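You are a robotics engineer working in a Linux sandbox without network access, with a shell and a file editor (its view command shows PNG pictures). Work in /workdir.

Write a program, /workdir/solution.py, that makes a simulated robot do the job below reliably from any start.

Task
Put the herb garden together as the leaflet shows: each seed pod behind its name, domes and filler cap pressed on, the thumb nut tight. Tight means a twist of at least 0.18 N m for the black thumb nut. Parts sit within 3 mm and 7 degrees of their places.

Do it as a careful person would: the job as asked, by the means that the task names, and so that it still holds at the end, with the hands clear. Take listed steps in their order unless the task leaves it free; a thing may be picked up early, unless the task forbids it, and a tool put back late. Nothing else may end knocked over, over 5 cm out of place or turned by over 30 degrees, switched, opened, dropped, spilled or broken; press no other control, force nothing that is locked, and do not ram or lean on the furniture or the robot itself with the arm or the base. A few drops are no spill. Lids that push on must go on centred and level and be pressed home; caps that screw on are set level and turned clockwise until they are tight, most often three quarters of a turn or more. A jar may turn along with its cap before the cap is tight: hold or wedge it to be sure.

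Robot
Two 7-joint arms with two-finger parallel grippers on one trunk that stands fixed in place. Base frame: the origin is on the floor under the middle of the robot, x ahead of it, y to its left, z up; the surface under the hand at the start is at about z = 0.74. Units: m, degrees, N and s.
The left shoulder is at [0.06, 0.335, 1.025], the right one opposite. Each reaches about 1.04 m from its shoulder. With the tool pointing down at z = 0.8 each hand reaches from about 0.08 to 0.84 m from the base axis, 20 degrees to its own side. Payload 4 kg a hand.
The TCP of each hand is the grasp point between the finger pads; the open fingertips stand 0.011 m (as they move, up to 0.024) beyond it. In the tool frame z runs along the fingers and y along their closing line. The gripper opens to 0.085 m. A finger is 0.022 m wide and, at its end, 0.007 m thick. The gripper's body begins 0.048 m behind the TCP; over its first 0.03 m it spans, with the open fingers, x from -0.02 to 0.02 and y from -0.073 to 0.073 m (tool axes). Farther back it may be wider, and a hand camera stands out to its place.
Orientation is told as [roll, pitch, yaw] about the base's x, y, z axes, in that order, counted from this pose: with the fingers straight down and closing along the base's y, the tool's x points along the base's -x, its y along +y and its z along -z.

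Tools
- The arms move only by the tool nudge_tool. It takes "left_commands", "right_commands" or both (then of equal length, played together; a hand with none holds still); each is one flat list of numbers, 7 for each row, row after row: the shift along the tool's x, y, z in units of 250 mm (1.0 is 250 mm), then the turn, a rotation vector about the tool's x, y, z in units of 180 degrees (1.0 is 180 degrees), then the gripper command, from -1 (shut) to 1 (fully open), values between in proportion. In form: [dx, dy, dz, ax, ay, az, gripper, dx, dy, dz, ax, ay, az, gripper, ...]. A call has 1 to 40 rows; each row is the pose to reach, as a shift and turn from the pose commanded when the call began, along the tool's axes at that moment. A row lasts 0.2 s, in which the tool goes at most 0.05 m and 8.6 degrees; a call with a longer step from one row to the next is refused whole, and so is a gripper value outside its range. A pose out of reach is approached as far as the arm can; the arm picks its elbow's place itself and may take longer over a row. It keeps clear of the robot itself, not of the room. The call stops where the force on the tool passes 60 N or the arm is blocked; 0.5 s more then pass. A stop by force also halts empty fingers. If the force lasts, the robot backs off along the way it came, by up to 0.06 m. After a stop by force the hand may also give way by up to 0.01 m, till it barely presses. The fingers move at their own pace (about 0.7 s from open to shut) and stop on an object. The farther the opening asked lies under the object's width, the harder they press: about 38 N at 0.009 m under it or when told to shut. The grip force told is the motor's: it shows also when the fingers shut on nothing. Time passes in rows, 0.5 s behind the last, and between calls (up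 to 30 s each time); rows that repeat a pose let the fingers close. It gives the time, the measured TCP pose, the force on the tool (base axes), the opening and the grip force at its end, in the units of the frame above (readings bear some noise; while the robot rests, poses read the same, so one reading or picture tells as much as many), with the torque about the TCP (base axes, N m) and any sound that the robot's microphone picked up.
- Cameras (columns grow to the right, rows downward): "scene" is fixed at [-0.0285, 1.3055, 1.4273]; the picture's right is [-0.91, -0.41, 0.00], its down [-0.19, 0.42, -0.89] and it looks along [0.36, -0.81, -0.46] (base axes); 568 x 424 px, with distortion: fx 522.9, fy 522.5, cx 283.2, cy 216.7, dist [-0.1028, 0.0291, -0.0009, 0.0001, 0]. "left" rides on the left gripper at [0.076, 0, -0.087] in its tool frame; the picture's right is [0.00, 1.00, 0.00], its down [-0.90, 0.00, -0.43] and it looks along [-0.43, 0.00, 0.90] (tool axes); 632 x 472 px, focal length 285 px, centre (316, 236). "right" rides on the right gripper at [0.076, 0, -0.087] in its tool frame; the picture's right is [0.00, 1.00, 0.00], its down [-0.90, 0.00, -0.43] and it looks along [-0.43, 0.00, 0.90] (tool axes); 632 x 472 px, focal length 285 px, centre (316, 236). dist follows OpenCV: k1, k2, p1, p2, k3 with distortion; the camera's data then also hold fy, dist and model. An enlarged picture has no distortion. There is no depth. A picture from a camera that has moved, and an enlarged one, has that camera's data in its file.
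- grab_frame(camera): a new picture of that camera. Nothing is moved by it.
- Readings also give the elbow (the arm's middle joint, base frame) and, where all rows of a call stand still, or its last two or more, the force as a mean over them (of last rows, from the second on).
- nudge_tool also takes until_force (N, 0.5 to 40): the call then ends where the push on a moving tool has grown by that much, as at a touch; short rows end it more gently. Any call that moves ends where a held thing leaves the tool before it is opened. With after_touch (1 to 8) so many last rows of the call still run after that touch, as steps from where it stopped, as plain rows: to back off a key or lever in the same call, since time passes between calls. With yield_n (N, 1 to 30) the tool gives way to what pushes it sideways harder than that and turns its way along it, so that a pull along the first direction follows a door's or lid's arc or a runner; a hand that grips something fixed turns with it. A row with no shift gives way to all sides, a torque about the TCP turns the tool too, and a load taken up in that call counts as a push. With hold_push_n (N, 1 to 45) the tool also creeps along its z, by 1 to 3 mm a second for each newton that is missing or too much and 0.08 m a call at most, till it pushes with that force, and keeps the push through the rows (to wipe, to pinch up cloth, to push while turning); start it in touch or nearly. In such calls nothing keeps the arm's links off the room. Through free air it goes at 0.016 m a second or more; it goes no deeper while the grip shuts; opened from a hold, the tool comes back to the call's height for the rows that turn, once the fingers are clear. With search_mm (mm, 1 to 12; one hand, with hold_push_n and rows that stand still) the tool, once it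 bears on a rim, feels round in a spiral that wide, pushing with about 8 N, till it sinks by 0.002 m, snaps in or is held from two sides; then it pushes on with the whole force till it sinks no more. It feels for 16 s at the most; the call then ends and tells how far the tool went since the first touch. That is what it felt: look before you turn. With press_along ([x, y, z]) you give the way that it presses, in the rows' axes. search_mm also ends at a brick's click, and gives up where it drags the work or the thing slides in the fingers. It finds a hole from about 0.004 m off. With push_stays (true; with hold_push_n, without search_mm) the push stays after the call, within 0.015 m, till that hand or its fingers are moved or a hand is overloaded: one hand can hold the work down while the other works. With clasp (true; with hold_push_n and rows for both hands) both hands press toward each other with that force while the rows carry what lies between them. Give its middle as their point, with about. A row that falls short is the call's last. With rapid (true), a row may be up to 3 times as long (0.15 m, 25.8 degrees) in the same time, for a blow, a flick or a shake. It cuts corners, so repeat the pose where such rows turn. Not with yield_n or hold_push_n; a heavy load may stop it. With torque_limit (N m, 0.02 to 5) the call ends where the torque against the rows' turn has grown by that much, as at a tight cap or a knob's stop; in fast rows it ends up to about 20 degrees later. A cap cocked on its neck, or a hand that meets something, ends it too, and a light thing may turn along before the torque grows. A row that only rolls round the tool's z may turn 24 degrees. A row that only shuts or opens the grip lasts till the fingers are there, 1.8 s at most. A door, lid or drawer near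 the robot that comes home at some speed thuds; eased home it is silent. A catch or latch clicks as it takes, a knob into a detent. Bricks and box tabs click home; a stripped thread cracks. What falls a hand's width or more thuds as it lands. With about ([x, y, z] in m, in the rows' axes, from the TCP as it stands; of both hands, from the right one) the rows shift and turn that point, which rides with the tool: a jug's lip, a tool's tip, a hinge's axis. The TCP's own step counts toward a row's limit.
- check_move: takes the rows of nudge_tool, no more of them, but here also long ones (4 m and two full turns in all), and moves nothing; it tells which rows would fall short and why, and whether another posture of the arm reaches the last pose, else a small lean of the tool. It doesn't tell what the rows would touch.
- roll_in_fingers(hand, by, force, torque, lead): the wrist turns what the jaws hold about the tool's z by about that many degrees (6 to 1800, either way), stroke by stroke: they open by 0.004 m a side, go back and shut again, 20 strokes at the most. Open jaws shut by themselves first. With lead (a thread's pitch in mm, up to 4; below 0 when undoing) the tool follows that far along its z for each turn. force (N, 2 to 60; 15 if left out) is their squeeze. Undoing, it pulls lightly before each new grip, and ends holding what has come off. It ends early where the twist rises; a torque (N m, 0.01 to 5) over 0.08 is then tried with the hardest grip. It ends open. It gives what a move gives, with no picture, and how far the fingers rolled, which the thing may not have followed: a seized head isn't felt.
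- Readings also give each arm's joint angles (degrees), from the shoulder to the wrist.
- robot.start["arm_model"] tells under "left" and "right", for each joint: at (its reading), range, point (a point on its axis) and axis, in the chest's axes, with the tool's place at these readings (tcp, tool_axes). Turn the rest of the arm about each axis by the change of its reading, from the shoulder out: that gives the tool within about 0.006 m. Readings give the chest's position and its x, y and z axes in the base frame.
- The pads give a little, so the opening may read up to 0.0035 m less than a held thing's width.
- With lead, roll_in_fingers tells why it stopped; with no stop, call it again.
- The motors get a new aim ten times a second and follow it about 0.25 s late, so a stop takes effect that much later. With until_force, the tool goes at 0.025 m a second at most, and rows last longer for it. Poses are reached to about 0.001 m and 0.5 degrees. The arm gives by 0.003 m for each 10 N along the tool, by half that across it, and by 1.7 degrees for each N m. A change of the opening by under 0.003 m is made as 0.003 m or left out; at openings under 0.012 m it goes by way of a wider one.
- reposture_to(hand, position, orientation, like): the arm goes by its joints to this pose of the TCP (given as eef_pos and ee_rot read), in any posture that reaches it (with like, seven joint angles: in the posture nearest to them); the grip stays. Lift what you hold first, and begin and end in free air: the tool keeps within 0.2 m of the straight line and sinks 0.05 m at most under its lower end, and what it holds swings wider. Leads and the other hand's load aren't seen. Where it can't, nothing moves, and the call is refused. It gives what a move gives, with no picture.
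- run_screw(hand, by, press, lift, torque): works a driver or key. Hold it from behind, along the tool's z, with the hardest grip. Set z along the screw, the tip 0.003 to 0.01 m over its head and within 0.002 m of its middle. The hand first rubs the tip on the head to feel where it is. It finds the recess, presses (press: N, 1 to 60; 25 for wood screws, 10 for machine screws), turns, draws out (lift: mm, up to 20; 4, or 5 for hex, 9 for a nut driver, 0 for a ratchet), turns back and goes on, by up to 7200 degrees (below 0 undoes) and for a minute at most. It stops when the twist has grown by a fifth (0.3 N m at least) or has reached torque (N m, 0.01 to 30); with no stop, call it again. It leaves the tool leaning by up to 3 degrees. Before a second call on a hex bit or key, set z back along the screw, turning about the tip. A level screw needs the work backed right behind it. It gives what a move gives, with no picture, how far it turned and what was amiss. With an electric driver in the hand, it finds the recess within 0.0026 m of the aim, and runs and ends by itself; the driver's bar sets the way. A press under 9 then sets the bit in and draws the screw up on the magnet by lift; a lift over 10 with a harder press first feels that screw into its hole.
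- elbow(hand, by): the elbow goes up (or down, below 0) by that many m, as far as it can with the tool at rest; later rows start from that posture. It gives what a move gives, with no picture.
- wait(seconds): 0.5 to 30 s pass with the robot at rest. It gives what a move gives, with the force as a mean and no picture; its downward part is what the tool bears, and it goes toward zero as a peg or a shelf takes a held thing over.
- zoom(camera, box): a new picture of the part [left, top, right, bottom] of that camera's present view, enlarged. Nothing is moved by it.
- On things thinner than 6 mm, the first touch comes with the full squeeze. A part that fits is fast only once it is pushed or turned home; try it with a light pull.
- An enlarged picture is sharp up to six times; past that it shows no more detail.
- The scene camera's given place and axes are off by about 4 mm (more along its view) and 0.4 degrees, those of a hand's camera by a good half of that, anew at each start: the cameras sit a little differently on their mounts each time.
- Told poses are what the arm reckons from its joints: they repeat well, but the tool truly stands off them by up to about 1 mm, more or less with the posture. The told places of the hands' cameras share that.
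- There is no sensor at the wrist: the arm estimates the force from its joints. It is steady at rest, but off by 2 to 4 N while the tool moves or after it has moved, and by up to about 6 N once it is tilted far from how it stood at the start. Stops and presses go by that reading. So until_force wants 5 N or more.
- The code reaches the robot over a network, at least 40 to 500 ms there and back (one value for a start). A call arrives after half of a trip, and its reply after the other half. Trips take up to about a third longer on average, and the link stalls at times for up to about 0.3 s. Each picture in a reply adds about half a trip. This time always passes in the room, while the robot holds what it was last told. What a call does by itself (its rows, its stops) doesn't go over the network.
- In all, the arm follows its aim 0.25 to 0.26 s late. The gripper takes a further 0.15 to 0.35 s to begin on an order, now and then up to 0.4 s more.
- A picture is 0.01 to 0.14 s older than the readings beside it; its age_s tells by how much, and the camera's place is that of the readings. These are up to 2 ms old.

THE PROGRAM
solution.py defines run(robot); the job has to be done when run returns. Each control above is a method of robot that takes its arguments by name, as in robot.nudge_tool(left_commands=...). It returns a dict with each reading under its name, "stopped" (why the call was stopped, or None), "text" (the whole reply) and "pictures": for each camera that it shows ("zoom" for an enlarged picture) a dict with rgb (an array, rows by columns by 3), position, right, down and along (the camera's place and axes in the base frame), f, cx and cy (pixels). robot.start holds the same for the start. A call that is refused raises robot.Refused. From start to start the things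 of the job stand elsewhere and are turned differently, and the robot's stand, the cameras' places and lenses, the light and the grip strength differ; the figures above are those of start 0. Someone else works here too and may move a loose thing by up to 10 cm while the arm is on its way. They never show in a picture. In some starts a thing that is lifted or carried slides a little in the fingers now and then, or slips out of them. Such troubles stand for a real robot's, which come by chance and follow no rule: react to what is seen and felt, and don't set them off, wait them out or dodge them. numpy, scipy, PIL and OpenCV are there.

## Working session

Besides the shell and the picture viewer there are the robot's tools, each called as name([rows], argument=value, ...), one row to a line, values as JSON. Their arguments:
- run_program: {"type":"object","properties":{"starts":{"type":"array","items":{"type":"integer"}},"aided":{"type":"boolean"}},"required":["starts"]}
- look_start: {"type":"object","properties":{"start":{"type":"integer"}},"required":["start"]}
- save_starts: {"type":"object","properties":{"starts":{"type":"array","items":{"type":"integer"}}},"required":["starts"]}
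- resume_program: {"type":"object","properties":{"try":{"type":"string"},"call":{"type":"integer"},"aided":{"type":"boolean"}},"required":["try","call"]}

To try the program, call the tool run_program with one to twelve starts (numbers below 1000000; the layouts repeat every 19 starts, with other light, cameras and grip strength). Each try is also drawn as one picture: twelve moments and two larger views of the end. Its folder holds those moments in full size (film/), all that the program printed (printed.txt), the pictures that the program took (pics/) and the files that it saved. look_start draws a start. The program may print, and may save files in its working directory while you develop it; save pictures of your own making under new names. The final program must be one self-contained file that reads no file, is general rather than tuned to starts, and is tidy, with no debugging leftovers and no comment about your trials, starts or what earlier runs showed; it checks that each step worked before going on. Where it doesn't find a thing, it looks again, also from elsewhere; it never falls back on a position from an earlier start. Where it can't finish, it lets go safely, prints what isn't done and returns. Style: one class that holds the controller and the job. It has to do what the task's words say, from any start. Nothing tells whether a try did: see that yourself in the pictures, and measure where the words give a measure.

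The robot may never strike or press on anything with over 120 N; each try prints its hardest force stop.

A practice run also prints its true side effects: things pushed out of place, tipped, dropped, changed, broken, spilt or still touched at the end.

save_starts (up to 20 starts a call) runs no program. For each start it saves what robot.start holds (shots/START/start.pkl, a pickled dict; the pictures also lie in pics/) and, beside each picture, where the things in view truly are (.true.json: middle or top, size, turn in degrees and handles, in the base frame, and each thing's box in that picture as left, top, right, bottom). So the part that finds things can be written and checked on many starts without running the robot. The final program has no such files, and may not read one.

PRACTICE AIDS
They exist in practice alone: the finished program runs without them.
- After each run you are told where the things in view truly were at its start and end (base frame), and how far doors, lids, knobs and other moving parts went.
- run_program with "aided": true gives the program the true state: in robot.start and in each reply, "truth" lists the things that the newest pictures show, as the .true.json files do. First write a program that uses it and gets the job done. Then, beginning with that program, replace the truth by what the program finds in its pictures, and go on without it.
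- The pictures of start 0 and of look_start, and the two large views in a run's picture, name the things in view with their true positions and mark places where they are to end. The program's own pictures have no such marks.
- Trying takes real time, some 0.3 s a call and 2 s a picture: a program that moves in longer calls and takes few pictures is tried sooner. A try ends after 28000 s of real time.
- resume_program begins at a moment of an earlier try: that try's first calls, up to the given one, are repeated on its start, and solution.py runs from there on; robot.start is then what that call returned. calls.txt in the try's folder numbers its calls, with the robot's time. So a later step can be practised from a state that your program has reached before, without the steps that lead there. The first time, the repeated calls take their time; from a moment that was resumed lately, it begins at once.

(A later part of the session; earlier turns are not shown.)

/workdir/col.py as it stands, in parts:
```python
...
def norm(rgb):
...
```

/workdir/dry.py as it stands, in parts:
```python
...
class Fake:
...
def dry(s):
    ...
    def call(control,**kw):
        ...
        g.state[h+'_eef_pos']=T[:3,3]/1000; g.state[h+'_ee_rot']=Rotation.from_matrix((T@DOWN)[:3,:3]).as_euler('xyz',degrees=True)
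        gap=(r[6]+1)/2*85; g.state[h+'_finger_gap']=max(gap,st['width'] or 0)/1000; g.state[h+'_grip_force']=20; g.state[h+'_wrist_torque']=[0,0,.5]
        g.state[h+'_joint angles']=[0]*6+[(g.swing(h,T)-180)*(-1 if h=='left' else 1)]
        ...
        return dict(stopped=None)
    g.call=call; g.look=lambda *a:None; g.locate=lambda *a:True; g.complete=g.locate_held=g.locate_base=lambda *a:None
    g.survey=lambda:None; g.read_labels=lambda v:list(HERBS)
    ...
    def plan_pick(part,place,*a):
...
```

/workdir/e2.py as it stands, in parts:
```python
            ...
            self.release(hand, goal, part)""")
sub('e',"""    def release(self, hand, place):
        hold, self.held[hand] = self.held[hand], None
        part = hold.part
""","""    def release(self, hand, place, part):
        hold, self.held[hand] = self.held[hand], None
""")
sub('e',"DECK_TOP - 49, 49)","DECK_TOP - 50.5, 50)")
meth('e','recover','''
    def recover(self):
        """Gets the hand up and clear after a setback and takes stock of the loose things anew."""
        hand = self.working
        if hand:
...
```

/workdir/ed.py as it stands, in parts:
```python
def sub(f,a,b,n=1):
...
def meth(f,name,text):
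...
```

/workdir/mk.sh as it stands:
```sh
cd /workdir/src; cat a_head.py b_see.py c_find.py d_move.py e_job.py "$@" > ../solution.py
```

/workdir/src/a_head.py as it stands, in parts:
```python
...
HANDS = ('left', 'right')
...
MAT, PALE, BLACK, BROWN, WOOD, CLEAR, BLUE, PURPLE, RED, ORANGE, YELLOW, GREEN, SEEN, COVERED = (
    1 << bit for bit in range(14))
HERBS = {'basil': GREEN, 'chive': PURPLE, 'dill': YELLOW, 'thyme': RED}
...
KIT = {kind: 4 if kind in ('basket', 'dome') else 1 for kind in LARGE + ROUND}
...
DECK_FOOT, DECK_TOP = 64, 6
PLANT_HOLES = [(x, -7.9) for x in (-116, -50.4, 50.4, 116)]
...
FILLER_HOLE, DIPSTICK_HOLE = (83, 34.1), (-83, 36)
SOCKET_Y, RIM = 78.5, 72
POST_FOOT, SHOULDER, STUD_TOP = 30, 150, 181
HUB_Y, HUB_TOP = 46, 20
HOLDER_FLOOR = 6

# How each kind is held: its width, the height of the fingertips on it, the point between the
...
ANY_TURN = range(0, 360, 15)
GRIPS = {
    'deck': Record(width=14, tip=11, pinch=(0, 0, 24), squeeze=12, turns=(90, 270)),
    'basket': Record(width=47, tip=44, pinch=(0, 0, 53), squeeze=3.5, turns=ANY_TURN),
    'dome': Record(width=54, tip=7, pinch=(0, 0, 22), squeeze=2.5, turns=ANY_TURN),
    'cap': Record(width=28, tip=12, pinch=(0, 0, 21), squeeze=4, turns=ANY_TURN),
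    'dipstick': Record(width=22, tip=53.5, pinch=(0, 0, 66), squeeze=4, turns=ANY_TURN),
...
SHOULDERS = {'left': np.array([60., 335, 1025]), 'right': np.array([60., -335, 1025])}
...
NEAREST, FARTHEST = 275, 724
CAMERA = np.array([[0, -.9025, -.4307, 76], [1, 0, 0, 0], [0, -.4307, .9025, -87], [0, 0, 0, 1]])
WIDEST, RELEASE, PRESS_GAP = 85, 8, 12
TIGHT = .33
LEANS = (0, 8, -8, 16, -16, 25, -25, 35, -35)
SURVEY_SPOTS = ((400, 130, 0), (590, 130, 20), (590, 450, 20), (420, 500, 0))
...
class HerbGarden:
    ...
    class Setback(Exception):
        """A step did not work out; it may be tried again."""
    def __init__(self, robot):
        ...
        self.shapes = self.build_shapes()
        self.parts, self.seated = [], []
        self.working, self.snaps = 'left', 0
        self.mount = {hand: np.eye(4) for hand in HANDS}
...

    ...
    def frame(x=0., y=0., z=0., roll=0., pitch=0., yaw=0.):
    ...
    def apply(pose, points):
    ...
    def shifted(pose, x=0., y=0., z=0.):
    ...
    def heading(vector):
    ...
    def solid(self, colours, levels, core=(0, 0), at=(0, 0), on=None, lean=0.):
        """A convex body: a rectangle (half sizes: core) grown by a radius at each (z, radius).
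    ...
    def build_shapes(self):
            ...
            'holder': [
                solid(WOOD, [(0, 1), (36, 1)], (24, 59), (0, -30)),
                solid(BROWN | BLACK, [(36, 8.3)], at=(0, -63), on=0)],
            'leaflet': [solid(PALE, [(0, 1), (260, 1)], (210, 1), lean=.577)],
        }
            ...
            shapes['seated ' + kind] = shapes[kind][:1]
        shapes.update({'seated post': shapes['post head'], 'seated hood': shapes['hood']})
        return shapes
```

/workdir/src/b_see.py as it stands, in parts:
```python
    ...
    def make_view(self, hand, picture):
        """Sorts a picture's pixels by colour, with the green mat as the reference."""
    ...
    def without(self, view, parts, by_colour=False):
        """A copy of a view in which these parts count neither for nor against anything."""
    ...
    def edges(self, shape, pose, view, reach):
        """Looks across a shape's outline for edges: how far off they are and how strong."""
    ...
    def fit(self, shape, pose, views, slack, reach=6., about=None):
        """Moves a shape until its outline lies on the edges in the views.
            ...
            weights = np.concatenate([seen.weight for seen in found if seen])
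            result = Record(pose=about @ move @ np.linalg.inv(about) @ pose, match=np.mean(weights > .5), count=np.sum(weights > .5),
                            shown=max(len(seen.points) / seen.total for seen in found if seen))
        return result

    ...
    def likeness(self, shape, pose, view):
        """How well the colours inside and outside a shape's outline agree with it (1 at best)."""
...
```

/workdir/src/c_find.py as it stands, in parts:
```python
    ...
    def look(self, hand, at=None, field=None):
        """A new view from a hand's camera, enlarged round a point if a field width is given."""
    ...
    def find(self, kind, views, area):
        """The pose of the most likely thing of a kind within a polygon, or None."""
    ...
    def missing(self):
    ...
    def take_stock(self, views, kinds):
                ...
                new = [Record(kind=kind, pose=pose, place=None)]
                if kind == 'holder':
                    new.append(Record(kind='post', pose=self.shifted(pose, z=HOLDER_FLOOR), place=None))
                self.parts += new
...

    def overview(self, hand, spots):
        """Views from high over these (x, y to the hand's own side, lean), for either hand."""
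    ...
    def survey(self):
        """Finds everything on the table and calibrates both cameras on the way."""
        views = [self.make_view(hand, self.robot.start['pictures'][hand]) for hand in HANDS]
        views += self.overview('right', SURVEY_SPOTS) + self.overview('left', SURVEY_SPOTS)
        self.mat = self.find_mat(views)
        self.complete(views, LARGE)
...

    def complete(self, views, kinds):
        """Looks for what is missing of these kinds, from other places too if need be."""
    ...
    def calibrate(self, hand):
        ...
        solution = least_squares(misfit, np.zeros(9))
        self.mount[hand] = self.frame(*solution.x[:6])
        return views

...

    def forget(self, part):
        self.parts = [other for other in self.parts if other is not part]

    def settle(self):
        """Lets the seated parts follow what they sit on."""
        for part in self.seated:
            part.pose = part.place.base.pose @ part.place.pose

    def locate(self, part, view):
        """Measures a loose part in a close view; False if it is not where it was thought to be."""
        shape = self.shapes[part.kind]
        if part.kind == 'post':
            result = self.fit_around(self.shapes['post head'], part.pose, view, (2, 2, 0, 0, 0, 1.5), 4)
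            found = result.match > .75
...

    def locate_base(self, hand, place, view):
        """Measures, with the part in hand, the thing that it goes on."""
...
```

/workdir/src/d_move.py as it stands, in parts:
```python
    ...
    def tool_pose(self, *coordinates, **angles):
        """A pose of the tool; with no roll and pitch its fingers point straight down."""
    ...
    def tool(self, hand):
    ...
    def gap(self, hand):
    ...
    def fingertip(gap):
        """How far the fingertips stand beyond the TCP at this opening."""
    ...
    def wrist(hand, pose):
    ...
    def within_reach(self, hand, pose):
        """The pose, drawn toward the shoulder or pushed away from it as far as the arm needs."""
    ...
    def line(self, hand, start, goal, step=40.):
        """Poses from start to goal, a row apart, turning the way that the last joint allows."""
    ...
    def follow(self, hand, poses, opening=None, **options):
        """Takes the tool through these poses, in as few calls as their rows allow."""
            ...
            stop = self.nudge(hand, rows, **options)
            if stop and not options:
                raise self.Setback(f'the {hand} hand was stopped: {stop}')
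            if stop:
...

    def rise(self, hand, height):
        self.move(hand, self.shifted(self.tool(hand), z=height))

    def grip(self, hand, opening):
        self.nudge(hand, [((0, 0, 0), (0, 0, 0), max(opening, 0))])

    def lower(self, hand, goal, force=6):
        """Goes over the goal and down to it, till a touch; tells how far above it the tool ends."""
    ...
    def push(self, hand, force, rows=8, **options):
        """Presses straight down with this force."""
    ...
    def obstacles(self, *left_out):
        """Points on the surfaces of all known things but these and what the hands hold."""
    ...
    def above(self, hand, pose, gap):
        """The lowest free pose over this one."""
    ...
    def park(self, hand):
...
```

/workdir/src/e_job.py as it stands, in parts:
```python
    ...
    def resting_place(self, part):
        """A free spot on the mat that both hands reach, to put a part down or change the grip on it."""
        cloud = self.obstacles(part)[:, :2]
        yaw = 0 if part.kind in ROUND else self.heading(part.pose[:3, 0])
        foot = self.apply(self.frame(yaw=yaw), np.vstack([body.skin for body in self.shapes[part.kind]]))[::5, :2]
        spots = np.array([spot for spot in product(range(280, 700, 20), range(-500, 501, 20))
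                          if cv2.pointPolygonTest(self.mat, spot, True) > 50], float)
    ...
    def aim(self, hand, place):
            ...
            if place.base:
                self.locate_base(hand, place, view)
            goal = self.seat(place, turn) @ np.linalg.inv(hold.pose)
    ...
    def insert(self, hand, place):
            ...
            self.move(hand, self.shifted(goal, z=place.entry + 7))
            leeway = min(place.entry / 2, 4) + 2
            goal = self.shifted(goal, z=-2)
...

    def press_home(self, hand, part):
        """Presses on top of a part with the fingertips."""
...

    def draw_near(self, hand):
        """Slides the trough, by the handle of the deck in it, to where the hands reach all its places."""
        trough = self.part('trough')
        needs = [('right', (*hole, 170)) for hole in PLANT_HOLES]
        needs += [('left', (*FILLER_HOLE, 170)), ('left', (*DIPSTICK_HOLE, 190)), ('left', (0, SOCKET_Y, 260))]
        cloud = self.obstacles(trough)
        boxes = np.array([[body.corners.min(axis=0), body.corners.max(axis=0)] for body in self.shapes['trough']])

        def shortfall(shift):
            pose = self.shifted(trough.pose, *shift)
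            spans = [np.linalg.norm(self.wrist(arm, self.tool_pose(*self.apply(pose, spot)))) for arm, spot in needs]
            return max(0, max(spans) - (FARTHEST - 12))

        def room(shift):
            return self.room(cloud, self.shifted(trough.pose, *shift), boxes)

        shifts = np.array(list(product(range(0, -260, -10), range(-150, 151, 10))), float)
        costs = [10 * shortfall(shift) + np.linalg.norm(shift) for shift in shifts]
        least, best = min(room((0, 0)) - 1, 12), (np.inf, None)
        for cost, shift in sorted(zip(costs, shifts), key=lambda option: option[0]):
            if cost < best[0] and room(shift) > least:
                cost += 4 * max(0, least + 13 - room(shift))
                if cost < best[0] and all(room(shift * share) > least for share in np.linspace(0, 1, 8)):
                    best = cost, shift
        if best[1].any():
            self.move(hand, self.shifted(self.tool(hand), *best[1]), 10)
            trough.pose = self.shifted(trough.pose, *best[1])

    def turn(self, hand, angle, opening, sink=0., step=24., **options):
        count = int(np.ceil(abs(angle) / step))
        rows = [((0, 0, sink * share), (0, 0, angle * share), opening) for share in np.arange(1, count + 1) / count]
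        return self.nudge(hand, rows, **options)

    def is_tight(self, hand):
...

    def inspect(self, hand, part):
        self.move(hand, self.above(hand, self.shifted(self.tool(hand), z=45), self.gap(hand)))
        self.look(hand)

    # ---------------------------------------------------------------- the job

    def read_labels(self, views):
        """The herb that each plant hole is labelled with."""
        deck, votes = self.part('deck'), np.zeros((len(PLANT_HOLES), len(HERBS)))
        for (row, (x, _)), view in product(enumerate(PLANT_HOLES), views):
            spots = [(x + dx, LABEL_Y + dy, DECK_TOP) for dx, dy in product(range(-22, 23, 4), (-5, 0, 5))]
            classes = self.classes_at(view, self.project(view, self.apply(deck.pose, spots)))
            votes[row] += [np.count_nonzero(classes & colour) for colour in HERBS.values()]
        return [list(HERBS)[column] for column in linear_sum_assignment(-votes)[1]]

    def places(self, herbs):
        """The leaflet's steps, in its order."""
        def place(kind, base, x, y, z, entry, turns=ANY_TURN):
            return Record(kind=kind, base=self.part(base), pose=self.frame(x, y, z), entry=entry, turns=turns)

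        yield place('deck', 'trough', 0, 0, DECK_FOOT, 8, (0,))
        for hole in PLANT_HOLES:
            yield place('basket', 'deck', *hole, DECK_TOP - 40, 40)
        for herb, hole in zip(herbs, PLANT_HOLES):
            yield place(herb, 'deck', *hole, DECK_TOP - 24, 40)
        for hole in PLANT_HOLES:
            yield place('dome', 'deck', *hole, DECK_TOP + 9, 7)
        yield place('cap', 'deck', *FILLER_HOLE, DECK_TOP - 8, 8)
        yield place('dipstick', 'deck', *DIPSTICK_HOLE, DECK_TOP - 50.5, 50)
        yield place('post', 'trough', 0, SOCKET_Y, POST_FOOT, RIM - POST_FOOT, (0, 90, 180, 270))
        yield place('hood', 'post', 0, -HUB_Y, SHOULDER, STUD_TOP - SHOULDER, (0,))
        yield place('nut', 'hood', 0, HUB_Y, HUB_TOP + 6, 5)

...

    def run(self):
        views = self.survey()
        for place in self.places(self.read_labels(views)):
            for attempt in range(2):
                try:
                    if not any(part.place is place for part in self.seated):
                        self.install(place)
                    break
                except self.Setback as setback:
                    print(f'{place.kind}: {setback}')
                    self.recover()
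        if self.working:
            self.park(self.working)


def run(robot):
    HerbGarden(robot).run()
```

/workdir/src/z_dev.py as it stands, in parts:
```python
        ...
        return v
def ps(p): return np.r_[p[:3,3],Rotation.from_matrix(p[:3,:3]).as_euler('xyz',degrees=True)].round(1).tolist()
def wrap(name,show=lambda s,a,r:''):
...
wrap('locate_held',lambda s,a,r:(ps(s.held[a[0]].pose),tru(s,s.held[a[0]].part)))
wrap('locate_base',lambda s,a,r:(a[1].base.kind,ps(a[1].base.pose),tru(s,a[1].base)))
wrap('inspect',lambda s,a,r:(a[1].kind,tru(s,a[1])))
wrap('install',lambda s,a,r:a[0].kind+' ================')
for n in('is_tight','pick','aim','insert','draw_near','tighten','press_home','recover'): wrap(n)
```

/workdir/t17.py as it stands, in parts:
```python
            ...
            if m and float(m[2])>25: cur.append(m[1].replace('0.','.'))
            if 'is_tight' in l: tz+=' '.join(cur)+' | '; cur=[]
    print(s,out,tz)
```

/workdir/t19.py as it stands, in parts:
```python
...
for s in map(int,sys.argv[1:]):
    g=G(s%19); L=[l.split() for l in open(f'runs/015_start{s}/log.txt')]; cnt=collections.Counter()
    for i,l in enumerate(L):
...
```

View /workdir/v/m1.png

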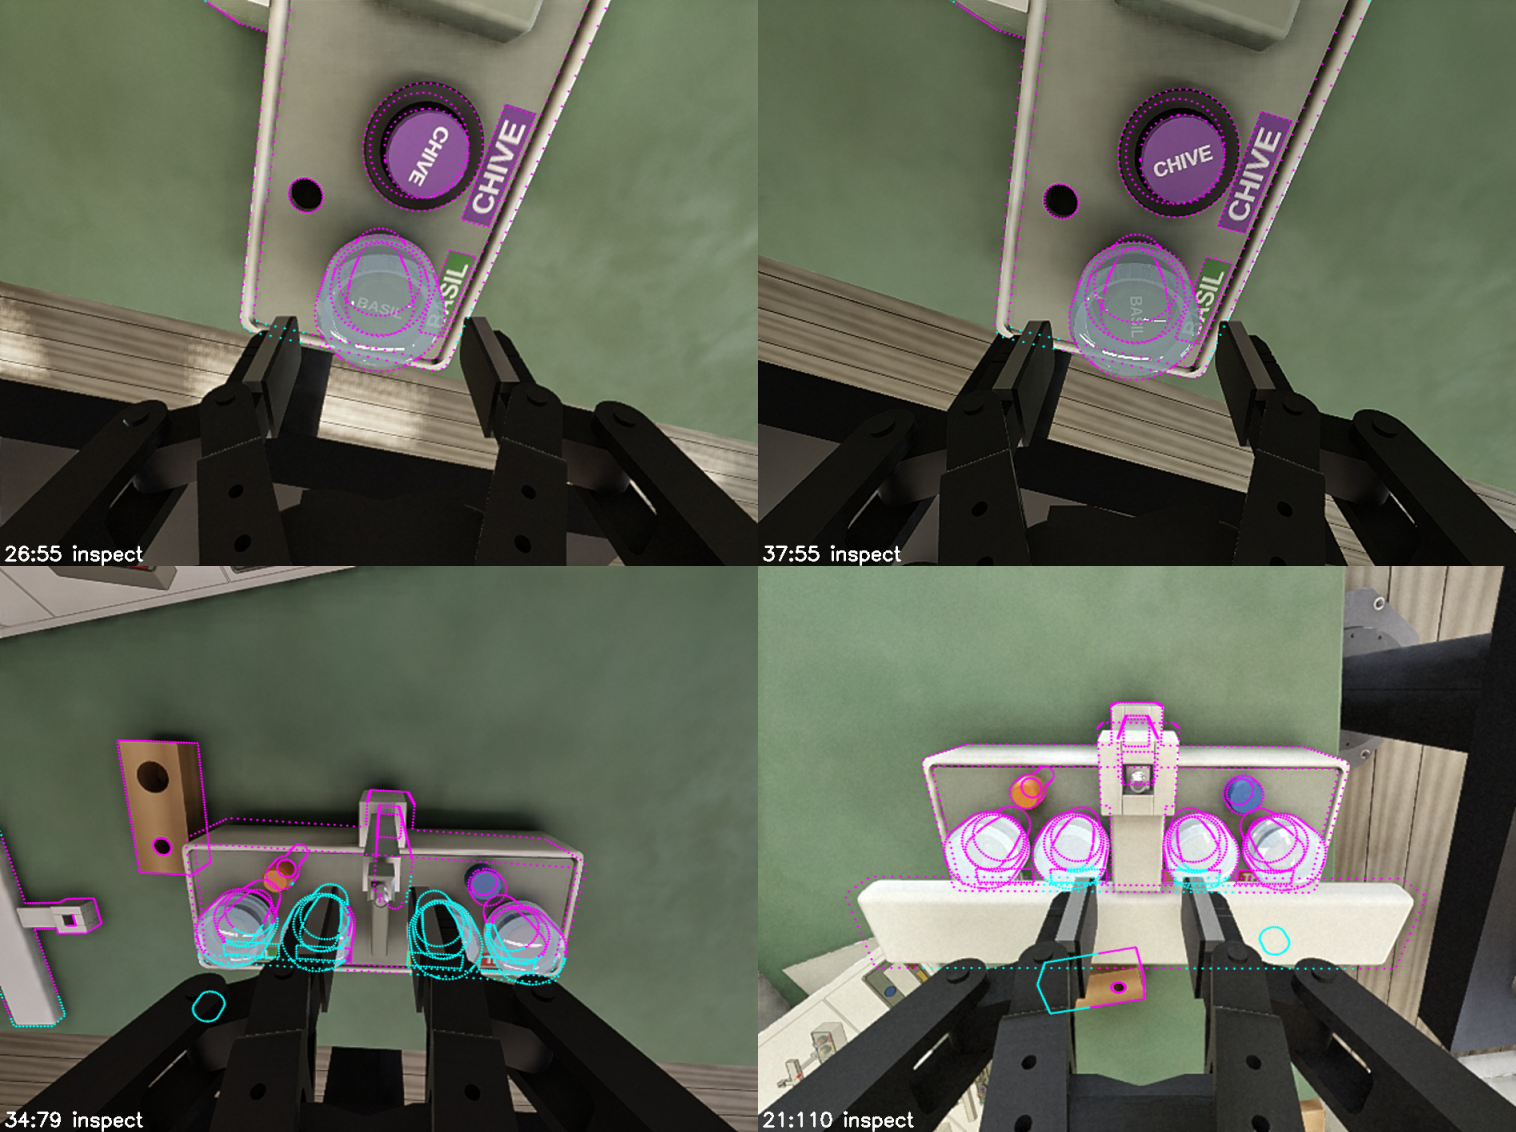

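```bash
cd /workdir && cp -r src src_015 && cat > p1.py <<'E'
from ed import *
# ---- head
sub('a',"WIDEST, RELEASE, PRESS_GAP = 85, 8, 12\nTIGHT = .33\n","WIDEST, RELEASE = 85, 8\n")
sub('a',"HOLDER_FLOOR = 6\n","HOLDER_FLOOR, HOLDER_TOP = 6, 36\nSNAP_ON = ('dome', 'cap')\nTIGHT = .3  # N m: the twist that the nut is given, with a margin over the 0.18 N m asked\nATTEMPTS = 4\n")
sub('a',"solid(WOOD, [(0, 1), (36, 1)], (24, 59), (0, -30)),\n                solid(BROWN | BLACK, [(36, 8.3)]","solid(WOOD, [(0, 1), (HOLDER_TOP, 1)], (24, 59), (0, -30)),\n                solid(BROWN | BLACK, [(HOLDER_TOP, 8.3)]")
sub('a',"        shapes.update({'seated post': shapes['post head'], 'seated hood': shapes['hood']})\n",
"        shapes.update({'seated post': shapes['post head'], 'seated hood': shapes['hood'], 'hub': shapes['hood'][1::2]})\n")
sub('a',"        self.parts, self.seated = [], []\n","        self.parts, self.steps = [], []\n")
# ---- see
meth('b','fit_around','''
    def fit_around(self, shape, pose, view, slack, spread, step=2, pivot=(0, 0, 0)):
        """The best of the fits begun on a grid round a pose, for shapes with many close edges."""
        starts = [self.shifted(pose, x, y) for x, y in product(np.arange(-spread, spread + 1, step), repeat=2)]
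        results = [self.fit(shape, start, [view], slack, 1.25 * step, start @ self.frame(*pivot)) for start in starts]
        return max(results, key=lambda result: result.match - np.linalg.norm(result.pose - pose) / (25 * spread + 1))
''')
sub('b',"""            result = Record(pose=about @ move @ np.linalg.inv(about) @ pose, match=np.mean(weights > .5), count=np.sum(weights > .5),
                            shown=""","""            result = Record(pose=about @ move @ np.linalg.inv(about) @ pose,
                            match=np.mean(weights > .5), count=np.sum(weights > .5),
                            shown=""")
# ---- find
sub('c',"if kind == 'holder':\n","if kind == 'holder' and all(part.kind != 'post' for part in self.parts):\n")
meth('c','settle','''
    def settle(self):
        """Lets the seated parts follow what they sit on."""
        for place in self.steps:
            if place.part:
                place.part.pose = place.base.pose @ place.pose
''')
meth('c','forget','''
    def forget(self, part):
        self.parts = [other for other in self.parts if other is not part]
        if part.place:
            part.place.part = None
''')
meth('c','locate_base','''
    def locate_base(self, base, view):
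        """Measures a thing that parts go on, searching more widely if it isn't where it was."""
        in_front = [part for part in self.parts if part.place and part.kind not in ('deck', 'hood', base.kind)]
        view = self.without(view, in_front + [hold.part for hold in self.held.values() if hold])
        shape, slack, searches, pivot = {
            'trough': ('trough', (6, 6, 0, 0, 0, 2), ((0, 5), (21, 7)), (0, 0, 0)),
            'deck': ('seated deck', (6, 6, 0, 0, 0, 2), ((0, 5), (21, 7)), (0, 0, 0)),
            'post': ('post head', (2, 2, 0, 0, 0, 1.5), ((4, 2), (12, 2)), (0, 0, 0)),
            'hood': ('hub', (3, 3, 1, 2, 2, 2), ((0, 4), (12, 4)), (0, HUB_Y, HUB_TOP))}[base.kind]
        for spread, step in searches:
            result = self.fit_around(self.shapes[shape], base.pose, view, slack, spread, step, pivot)
            if result.match > .75:
                break
        self.scores = round(float(result.match), 2), int(result.count), spread #DEV
        if result.match < .55 or result.count < 30:
            raise self.Setback(f'the {base.kind} is not where it was')
        if base.kind == 'deck':
            self.part('trough').pose = result.pose @ np.linalg.inv(base.place.pose)
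        elif base.place:
            base.place.pose = np.linalg.inv(base.place.base.pose) @ result.pose
        base.pose = result.pose
        self.settle()
''')
s=open('src/c_find.py').read().rstrip('\n')+'''

    def is_seated(self, part, view):
        """Whether a view shows a part in its place."""
        if part.kind == 'deck':
            result = self.fit_around(self.shapes['seated deck'], part.pose, view, (6, 6, 0, 0, 0, 3), 21, 7)
            pose = result.pose @ np.linalg.inv(part.place.pose)
            trough = self.fit(self.shapes['trough'], pose, [view], (4, 4, 0, 0, 0, 1))
            self.scores = np.round([result.match, trough.match, np.linalg.norm((trough.pose - pose)[:3, 3])], 2) #DEV
            if min(result.match - .7, trough.match - .5) < 0 or np.linalg.norm((trough.pose - pose)[:3, 3]) > 4:
                return False
            self.part('trough').pose = pose
            self.settle()
            return True
        shape = self.shapes['seated ' + part.kind]
        slack, reach, pivot = (((2, 2, 1.5, 3, 1, 3), 7, (0, HUB_Y, HUB_TOP)) if part.kind == 'hood' else
                               ((1, 1, 3, 0, 0, 3 * (part.kind == 'post')), 5, (0, 0, 0)))
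        result = self.fit(shape, part.pose, [view], slack, reach, part.pose @ self.frame(*pivot))
        off = np.linalg.norm(self.apply(result.pose, pivot) - self.apply(part.pose, pivot))
        self.scores = np.round([result.match, off, self.likeness(shape, result.pose, view)], 2) #DEV
        return (result.match > .65 and off < max(5.5, part.place.entry / 4)
                and self.likeness(shape, result.pose, view) >= 0)

'''
open('src/c_find.py','w').write(s)
# ---- move
sub('d',"""            if stop and not options:
                raise""","""            if stop and not options and 'held thing left' not in stop:
                raise""")
meth('d','move','''
    def move(self, hand, goal, step=30.):
        """Goes straight to a pose. After a push the arm's aim lies deep, so that may take a second go."""
        for _ in range(3):
            path = [self.within_reach(hand, pose) for pose in self.line(hand, self.tool(hand), goal, step)]
            self.follow(hand, path)
            if np.linalg.norm((path[-1] - self.tool(hand))[:3, 3]) < 4:
                return
        raise self.Setback(f'the {hand} arm fell short of its goal')
''')
meth('d','rise','''
    def rise(self, hand, height):
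        """Goes straight up, by this much at least, till the hand and its load are clear."""
        self.move(hand, self.above(hand, self.shifted(self.tool(hand), z=height), self.gap(hand)))
''')
# ---- job
sub('e',"self.locate_base(hand, place, view)","self.locate_base(place.base, view)")
sub('e',"leeway = min(place.entry / 2, 4) + 2","leeway = max(min(place.entry / 2, 4), place.entry / 4) + 2")
sub('e','''        """A free spot on the mat that both hands reach, to put a part down or change the grip on it."""
''','''        """A free spot on the mat that both hands reach, to put a part down or change the grip on it."""
        if part.kind == 'post':
            return Record(kind='post', base=None, pose=self.shifted(self.part('holder').pose, z=HOLDER_FLOOR),
                          entry=HOLDER_TOP - HOLDER_FLOOR, turns=GRIPS['post'].turns)
''')
meth('e','release','''
    def release(self, hand, place):
        """Opens the fingers round the held part, which now stands at this place."""
        hold, self.held[hand] = self.held[hand], None
        pose = self.tool(hand) @ hold.pose
        hold.part.pose = self.frame(*pose[:2, 3], place.pose[2, 3], yaw=self.heading(pose[:3, 0]))
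        if place.base:
            hold.part.place, place.part = place, hold.part
            self.settle()
        self.grip(hand, GRIPS[place.kind].width + RELEASE)
''')
meth('e','press_home','''
    def reach_over(self, hand, point, opening):
        """Brings the fingertips, pointing down and at this opening, over a point; returns the pose that touches it."""
        yaw = self.heading(-self.tool(hand)[:3, 0])
        touch = self.tool_pose(*point + (0, 0, self.fingertip(opening)), yaw=yaw)
        over = self.shifted(touch, z=20)
        if np.linalg.norm((touch - self.tool(hand))[:2, 3]) < 25:
            self.move(hand, self.shifted(self.tool(hand), z=(over - self.tool(hand))[2, 3]))
        else:
            self.travel(hand, self.above(hand, over, max(opening, self.gap(hand))))
        self.grip(hand, opening)
        self.descend(hand, self.shifted(touch, z=10))
        return touch

    def press_home(self, place):
        """Presses on top of a part with the shut fingers till it snaps in."""
        hand, part = place.hand, place.part
        top = max(body.corners[:, 2].max() for body in self.shapes[part.kind])
        for _ in range(3):
            touch = self.reach_over(hand, self.apply(part.pose, (0, 0, top)), 0)
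            if self.lower(hand, self.shifted(touch, z=-4)) < 14:
                self.push(hand, 45, 12)
            if self.snaps > place.snaps:
                return
            self.inspect(hand, part)
        print(f'The {part.kind} was pressed and is seen in its place, but no snap was heard.')
''')
meth('e','draw_near','''
    def draw_near(self, hand):
        """Slides the trough, by the handle of the deck in it, to where the hands reach all its places."""
        trough = self.part('trough')
        needs = [('right', (*hole, 170)) for hole in PLANT_HOLES]
        needs += [('left', (*FILLER_HOLE, 170)), ('left', (*DIPSTICK_HOLE, 190)), ('left', (0, SOCKET_Y, 260))]
        cloud = self.obstacles(trough)
        boxes = np.array([[body.corners.min(axis=0), body.corners.max(axis=0)] for body in self.shapes['trough']])

        def shortfall(shift):
            """How far places lie beyond both hands, and beyond the hand on their parts' side."""
            both = usual = 0
            for side, spot in needs:
                pose = self.tool_pose(*self.apply(trough.pose, spot) + (*shift, 0))
                excess = {arm: np.linalg.norm(self.wrist(arm, pose)) - FARTHEST for arm in HANDS}
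                both, usual = max(both, min(excess.values()) + 25), max(usual, excess[side] + 15)
            return 20 * both + 3 * usual

        def room(shift):
            return self.room(cloud, self.shifted(trough.pose, *shift), boxes)

        shifts = np.array(list(product(range(0, -280, -10), range(-180, 181, 10))), float)
        costs = [shortfall(shift) + np.linalg.norm(shift) for shift in shifts]
        least, best = min(room((0, 0)) - 1, 12), (np.inf, None)
        for cost, shift in sorted(zip(costs, shifts), key=lambda option: option[0]):
            if cost < best[0] and room(shift) > least:
                cost += 4 * max(0, least + 13 - room(shift))
                if cost < best[0] and all(room(shift * share) > least for share in np.linspace(0, 1, 8)):
                    best = cost, shift
        if best[1].any():
            trough.pose = self.shifted(trough.pose, *best[1])
            self.move(hand, self.shifted(self.tool(hand), *best[1]), 10)
''')
meth('e','is_tight','''
    def resists(self, hand):
        """Twists the nut on with the hardest grip and tells if it took a tight nut's twist.

        The arm's own reckoning of the torque drifts, so the twist is what drops away as the fingers open.
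        """
        width = GRIPS['nut'].width
        self.grip(hand, width - 12)
        self.turn(hand, 20, width - 12, step=4)
        torque = self.state[hand + '_wrist_torque'][2]
        self.grip(hand, width + 12)
        return torque - self.state[hand + '_wrist_torque'][2] > TIGHT
''')
meth('e','tighten','''
    def tighten(self, place):
        """Runs the nut down the stud, with a grip so light that it slips when the nut seats, then tightens it."""
        hand, width = place.hand, GRIPS['nut'].width
        light, wide = width - 4, width + 12
        grip_point = self.apply(place.part.pose, (0, 0, 3.5))
        height = grip_point[2] + self.fingertip(width)
        if np.linalg.norm((self.tool(hand)[:3, 3] - grip_point)[:2]) > 25:
            touch = self.reach_over(hand, grip_point + (0, 0, 20), wide)
            self.lower(hand, self.shifted(touch, z=height + 3 - touch[2, 3]))
        for stroke in range(14):
            self.grip(hand, wide)
            sink = min(self.tool(hand)[2, 3] - height, 2)
            self.turn(hand, self.swing(hand, self.tool(hand)) - 330, wide, sink)
            self.grip(hand, light)
            if abs(self.gap(hand) - width) > 2:
                self.forget(place.part)
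                raise self.Setback('the nut came off the stud')
            self.turn(hand, 260, light)
            if stroke > 4 and self.resists(hand) and self.resists(hand):
                return
        raise self.Setback('the nut did not get tight')

    def straighten(self, hood):
        """Turns the hood back in line with the trough, as the nut drags it round by its play."""
        trough, hub = self.part('trough'), self.frame(0, HUB_Y, HUB_TOP)
        plan = self.plan_pick(hood, hood.place)
        if plan is None:
            raise self.Setback('no hand can get at the hood')
        for _ in range(4):
            self.travel(plan.hand, self.above(plan.hand, self.shifted(plan.pose, z=90), plan.opening), plan.opening)
            view = self.look(plan.hand)
            seen = max((self.fit(self.shapes['hood'], hood.pose @ hub @ self.frame(yaw=yaw) @ np.linalg.inv(hub),
                                 [view], (3, 3, 1, 1, 1, 3), 6, hood.pose @ hub) for yaw in (0, -2, -4, 2)),
                       key=lambda result: result.match)
            under = self.fit(self.shapes['trough'], trough.pose, [self.without(view, [Record(kind='hood', pose=seen.pose)])],
                             (6, 6, 0, 0, 0, 2))
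            askew = self.heading((np.linalg.inv(under.pose) @ seen.pose)[:3, 0])
            self.log('askew', round(askew, 1), seen.match, under.match, under.count) #DEV
            self.spy(plan.hand) #DEV
            if seen.match < .6 or under.match < .5:
                raise self.Setback('the hood was not seen well')
            if abs(askew) < 1.3:
                return
            pose = self.grasp(Record(kind='hood', pose=seen.pose), plan.turn, plan.lean)
            self.descend(plan.hand, self.shifted(pose, z=25))
            if self.lower(plan.hand, pose) > 2.5:
                raise self.Setback('the fingers met something on their way round the hood')
            self.grip(plan.hand, GRIPS['hood'].width - GRIPS['hood'].squeeze)
            axis = self.frame(*(seen.pose @ hub)[:3, 3])
            self.follow(plan.hand, [axis @ self.frame(yaw=yaw) @ np.linalg.inv(axis) @ self.tool(plan.hand)
                                    for yaw in np.linspace(0, -askew - np.sign(askew), 5)[1:]])
            self.grip(plan.hand, plan.opening)
''')
meth('e','install','''
    def bring(self, place):
        """Fetches a part and sets it into its place, by way of the table if one grip won't do."""
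        for _ in range(3):
            loose = [part for part in self.parts if part.kind == place.kind and not part.place]
            if not loose:
                raise self.Setback(f'no {place.kind} was found')
            hand, goal = self.pick(min(loose, key=lambda part: part.pose[0, 3]), place)
            place.hand, place.snaps = hand, self.snaps
            self.insert(hand, goal)
            if goal is place:
                break
            self.release(hand, goal)
        else:
            raise self.Setback(f'no hand can bring the {place.kind} to its place')
        if place.kind == 'deck':
            self.draw_near(hand)
        elif place.kind in SNAP_ON and self.snaps == place.snaps:
            self.push(hand, 22)
        elif place.kind == 'nut':
            self.turn(hand, self.swing(hand, self.tool(hand)) - 45, self.opening[hand], step=20, hold_push_n=5)
            place.pose = self.frame(0, HUB_Y, HUB_TOP)
        self.release(hand, place)

    def install(self, place):
        """Does one step of the leaflet, or what is left of it."""
        if not place.part:
            self.bring(place)
        if place.kind in SNAP_ON and self.snaps == place.snaps:
            self.press_home(place)
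        elif place.kind == 'nut':
            self.tighten(place)
        self.inspect(place.hand, place.part)
        if place.kind == 'nut':
            self.straighten(place.base)
''')
meth('e','inspect','''
    def inspect(self, hand, part):
        """Makes sure that a part sits in its place, with a look from the side if one from above leaves doubt."""
        top = max(self.apply(part.pose, body.corners)[:, 2].max() for body in self.shapes[part.kind])
        if np.linalg.norm((self.tool(hand) - part.pose)[:2, 3]) < 60:
            self.rise(hand, 45)
            if self.is_seated(part, self.look(hand)):
                return
        for swing, height in ((180, 70), (90, 110), (270, 110)):
            spot = np.r_[part.pose[:2, 3], top + height]
            pose = self.tool_pose(*spot, yaw=self.heading(spot - SHOULDERS[hand]) + swing) @ self.frame(-30)
            self.travel(hand, self.above(hand, pose, WIDEST), WIDEST)
            if self.is_seated(part, self.look(hand)):
                return
        self.forget(part)
        raise self.Setback(f'the {part.kind} is not seen in its place')
''')
meth('e','places','''
    def places(self, herbs):
        """The leaflet's steps, in its order. `entry` is how deep a part goes in once it meets its place."""
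        def place(kind, base, x, y, z, entry, turns=ANY_TURN):
            return Record(kind=kind, on=base, base=None, part=None, pose=self.frame(x, y, z), entry=entry, turns=turns)

        return [
            place('deck', 'trough', 0, 0, DECK_FOOT, 8, (0,)),
            *[place('basket', 'deck', *hole, DECK_TOP - 40, 40) for hole in PLANT_HOLES],
            *[place(herb, 'deck', *hole, DECK_TOP - 24, 40) for herb, hole in zip(herbs, PLANT_HOLES)],
            *[place('dome', 'deck', *hole, DECK_TOP + 9, 7) for hole in PLANT_HOLES],
            place('cap', 'deck', *FILLER_HOLE, DECK_TOP - 8, 8),
            place('dipstick', 'deck', *DIPSTICK_HOLE, DECK_TOP - 50.5, 50),
            place('post', 'trough', 0, SOCKET_Y, POST_FOOT, RIM - POST_FOOT, (0, 90, 180, 270)),
            place('hood', 'post', 0, -HUB_Y, SHOULDER, STUD_TOP - SHOULDER, (0,)),
            place('nut', 'hood', 0, HUB_Y, HUB_TOP + 6, 5)]
''')
meth('e','recover','''
    def let_go(self):
        """Sets down what the working hand holds and lifts the hand clear."""
        hand = self.working
        if hand and self.held[hand]:
            place = self.resting_place(self.held[hand].part)
            self.insert(hand, place)
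            self.release(hand, place)
        if hand:
            self.grip(hand, min(self.gap(hand) + RELEASE, WIDEST))
            self.rise(hand, 30)

    def recover(self):
        """Frees the hand after a setback and takes stock anew of all that is not yet in its place."""
        self.let_go()
        views = self.overview('right', SURVEY_SPOTS) + self.overview('left', SURVEY_SPOTS)
        trough = self.part('trough')
        result = self.fit(self.shapes['trough'], trough.pose, views, (6, 6, 0, 0, 0, 2))
        pose = result.pose if result.match > .6 else self.find('trough', views, self.mat)
        self.scores = result.match #DEV
        if pose is not None:
            trough.pose = pose
            self.settle()
        self.parts = [part for part in self.parts if part.place or part is trough]
        self.complete(views, KIT)

    def persist(self, task, remedy):
        """Runs a task, and again after the remedy whenever it meets with a setback."""
        for attempt in range(1, ATTEMPTS + 1):
            try:
                if attempt > 1:
                    remedy()
                return task()
            except self.Setback as setback:
                if attempt == ATTEMPTS:
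                    raise
                print(f'Trying again, as {setback}.')
''')
meth('e','run','''
    def run(self):
        done = 0
        self.steps = self.places(HERBS)
        try:
            self.steps = self.places(self.read_labels(self.persist(self.survey, self.parts.clear)))
            for place in self.steps:
                self.persist(lambda: self.install(place), self.recover)
                done += 1
        except self.Setback as setback:
            print(f'Giving up, as {setback}. Not done:', ', '.join(place.kind for place in self.steps[done:]))
        else:
            print('The herb garden is put together.')
        try:
            self.persist(self.withdraw, lambda: None)
        except self.Setback as setback:
            print(f'The hands could not be cleared, as {setback}.')

    def withdraw(self):
        if self.working:
            if self.held[self.working]:
                self.let_go()
            self.park(self.working)
''')
sub('e','''        """Does one step of the leaflet, or what is left of it."""
''','''        """Does one step of the leaflet, or what is left of it."""
        place.base = self.part(place.on)
''')
sub('e',"self.persist(self.survey, self.parts.clear)","self.persist(self.survey, lambda: None)")
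sub('c','''        """Finds everything on the table and calibrates both cameras on the way."""
        views = [self.make_view(hand, self.robot.start['pictures'][hand]) for hand in HANDS]
''','''        """Finds everything on the table and calibrates both cameras on the way."""
        self.parts, self.mount = [], {hand: np.eye(4) for hand in HANDS}
        views = [self.look(hand) for hand in HANDS]
''')
sub('c',"        self.mount[hand] = self.frame(*solution.x[:6])\n","        self.log('calib', np.abs(solution.fun).max().round(1)) #DEV\n        self.mount[hand] = self.frame(*solution.x[:6])\n")
sub('z',"wrap('locate_base',lambda s,a,r:(a[1].base.kind,ps(a[1].base.pose),tru(s,a[1].base)))","wrap('locate_base',lambda s,a,r:(a[0].kind,s.scores,ps(a[0].pose),tru(s,a[0])))\nwrap('is_seated',lambda s,a,r:(a[0].kind,bool(r),s.scores.tolist(),tru(s,a[0])))\nwrap('resists',lambda s,a,r:r)\nwrap('recover',lambda s,a,r:s.missing())")
sub('z',"wrap('inspect',lambda s,a,r:(a[1].kind,tru(s,a[1])))\n","")
sub('z',"('is_tight','pick','aim','insert','draw_near','tighten','press_home','recover')","('inspect','pick','aim','insert','draw_near','tighten','press_home','straighten')")
sub('z',"def ps(p)","""    def spy(s,hand):
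        if 'truth' not in s.robot.start: return
        s.look(hand,s.apply(s.part('post').pose,(0,0,SHOULDER+HUB_TOP+10)),60)
        T={t['name'].split()[-1]:t for t in s.state.get('truth',[])}
        s.log('SPY',*[f"{k}{[round(x*1000) for x in T[k]['centre']]} y{T[k]['yaw']} t{T[k]['tilt']}" for k in('trough','post','hood','nut') if k in T])
def ps(p)""")
E
python p1.py && cat > src/x_nut.py <<'E'
class Nut(Dev):
    def places(s,h): return [p for p in Dev.places(s,h) if p.kind in('deck','cap','post','hood','nut')]
    def resists(s,hand):
        s.spy(hand); r=Dev.resists(s,hand)
        if r: s.spy(hand)
        return r
    def withdraw(s):
        try:
            p=s.steps[-1]; h=p.hand; pt=s.apply(p.part.pose,(0,0,3.5))
            touch=s.reach_over(h,pt+(0,0,20),42); s.lower(h,s.shifted(touch,z=-18)); s.spy(h)
            s.grip(h,18)
            for i in range(8): s.turn(h,3,18,step=1.5); s.spy(h)
            s.grip(h,42); s.rise(h,40)
        except Exception as e: s.log('X',repr(e))
        Dev.withdraw(s)
def run(robot):
    g=Nut(robot)
    try: g.run()
    except Exception:
        g.log(traceback.format_exc()); print(traceback.format_exc()[-150:])
E
python - <<'E'
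s=open('dry.py').read()
s=s.replace("g=G(s);","g=G(s%19);").replace("g.state[h+'_wrist_torque']=[0,0,.5]","g.state[h+'_wrist_torque']=[0,0,.5*(gap<25)]; g.snaps+=kw.get('hold_push_n')==45")
s=s.replace("g.locate=lambda *a:True;","g.locate=g.is_seated=lambda *a:True; g.straighten=lambda h:out.append(str(pp(h,h.place).lean));")
open('dry.py','w').write(s)
E
(timeout 500 python dry.py 34 20 25 > v/d1.txt 2>&1 & timeout 500 python dry.py 21 37 30 > v/d2.txt 2>&1; wait); cat v/d1.txt v/d2.txt
```

```text
The herb garden is put together.
34 72s sim468 calls248 drag[-40. -40.] deck:l(2) bask:r(2) bask:r(0) bask:r(1) bask:r16(5) basi:r(1) chiv:r(1) dill:r(0) thym:r(0) dome:r(7) dome:r(7) dome:r(6) dome:r(6) cap:r-8(10) dips:l-8(10) post:l8(3) hood:l(4) nut:r(3) 0
The herb garden is put together.
20 60s sim481 calls253 drag[-130.  -50.] deck:l(4) bask:l(0) bask:r(2) bask:r(1) bask:r8(3) basi:r(1) chiv:r(1) dill:r(0) thym:l(2) dome:l8(8) dome:r(7) dome:r(6) dome:r8(7) cap:l-25(13) dips:l-8(6) post:l(1) hood:l(4) nut:l(2) 0
The herb garden is put together.
25 54s sim460 calls247 drag[-110.   30.] deck:l16(7) bask:r(2) bask:r(0) bask:r-8(3) bask:r25(7) basi:r(0) chiv:r(0) dill:r(0) thym:r(0) dome:r(6) dome:r(6) dome:r(6) dome:r8(7) cap:r8(9) dips:l8(6) post:l8(2) hood:l(2) nut:l(2) 0
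The herb garden is put together.
21 86s sim463 calls248 drag[-180.   50.] deck:r-8(7) bask:r(0) bask:r(1) bask:r(0) bask:r8(4) basi:r(0) chiv:r(0) dill:r(1) thym:r(0) dome:r(7) dome:r(6) dome:r(6) dome:r(6) cap:r8(9) dips:r25(9) post:l(1) hood:l(0) nut:l(2) 0
The herb garden is put together.
37 71s sim448 calls247 drag[-130.  -20.] deck:r(4) bask:r(0) bask:r(1) bask:r(0) bask:r(0) basi:r(0) chiv:r(0) dill:r16(3) thym:r(0) dome:r-8(7) dome:r(6) dome:r(6) dome:r8(8) cap:r8(11) dips:r8(6) post:l(1) hood:l(2) nut:l(2) 0
The herb garden is put together.
30 83s sim454 calls248 drag[-10.  10.] deck:l(2) bask:l8(4) bask:r(2) bask:r(0) bask:r(0) basi:r(0) chiv:r(1) dill:r(0) thym:r-8(2) dome:r(7) dome:r(7) dome:r(6) dome:r(6) cap:r-8(9) dips:r-8(7) post:l(2) hood:l(4) nut:r(3) 0
```

```bash
cd /workdir && sh mk.sh z_dev.py x_nut.py && python -c "import ast;ast.parse(open('solution.py').read())"
```

```text
(no output)
```

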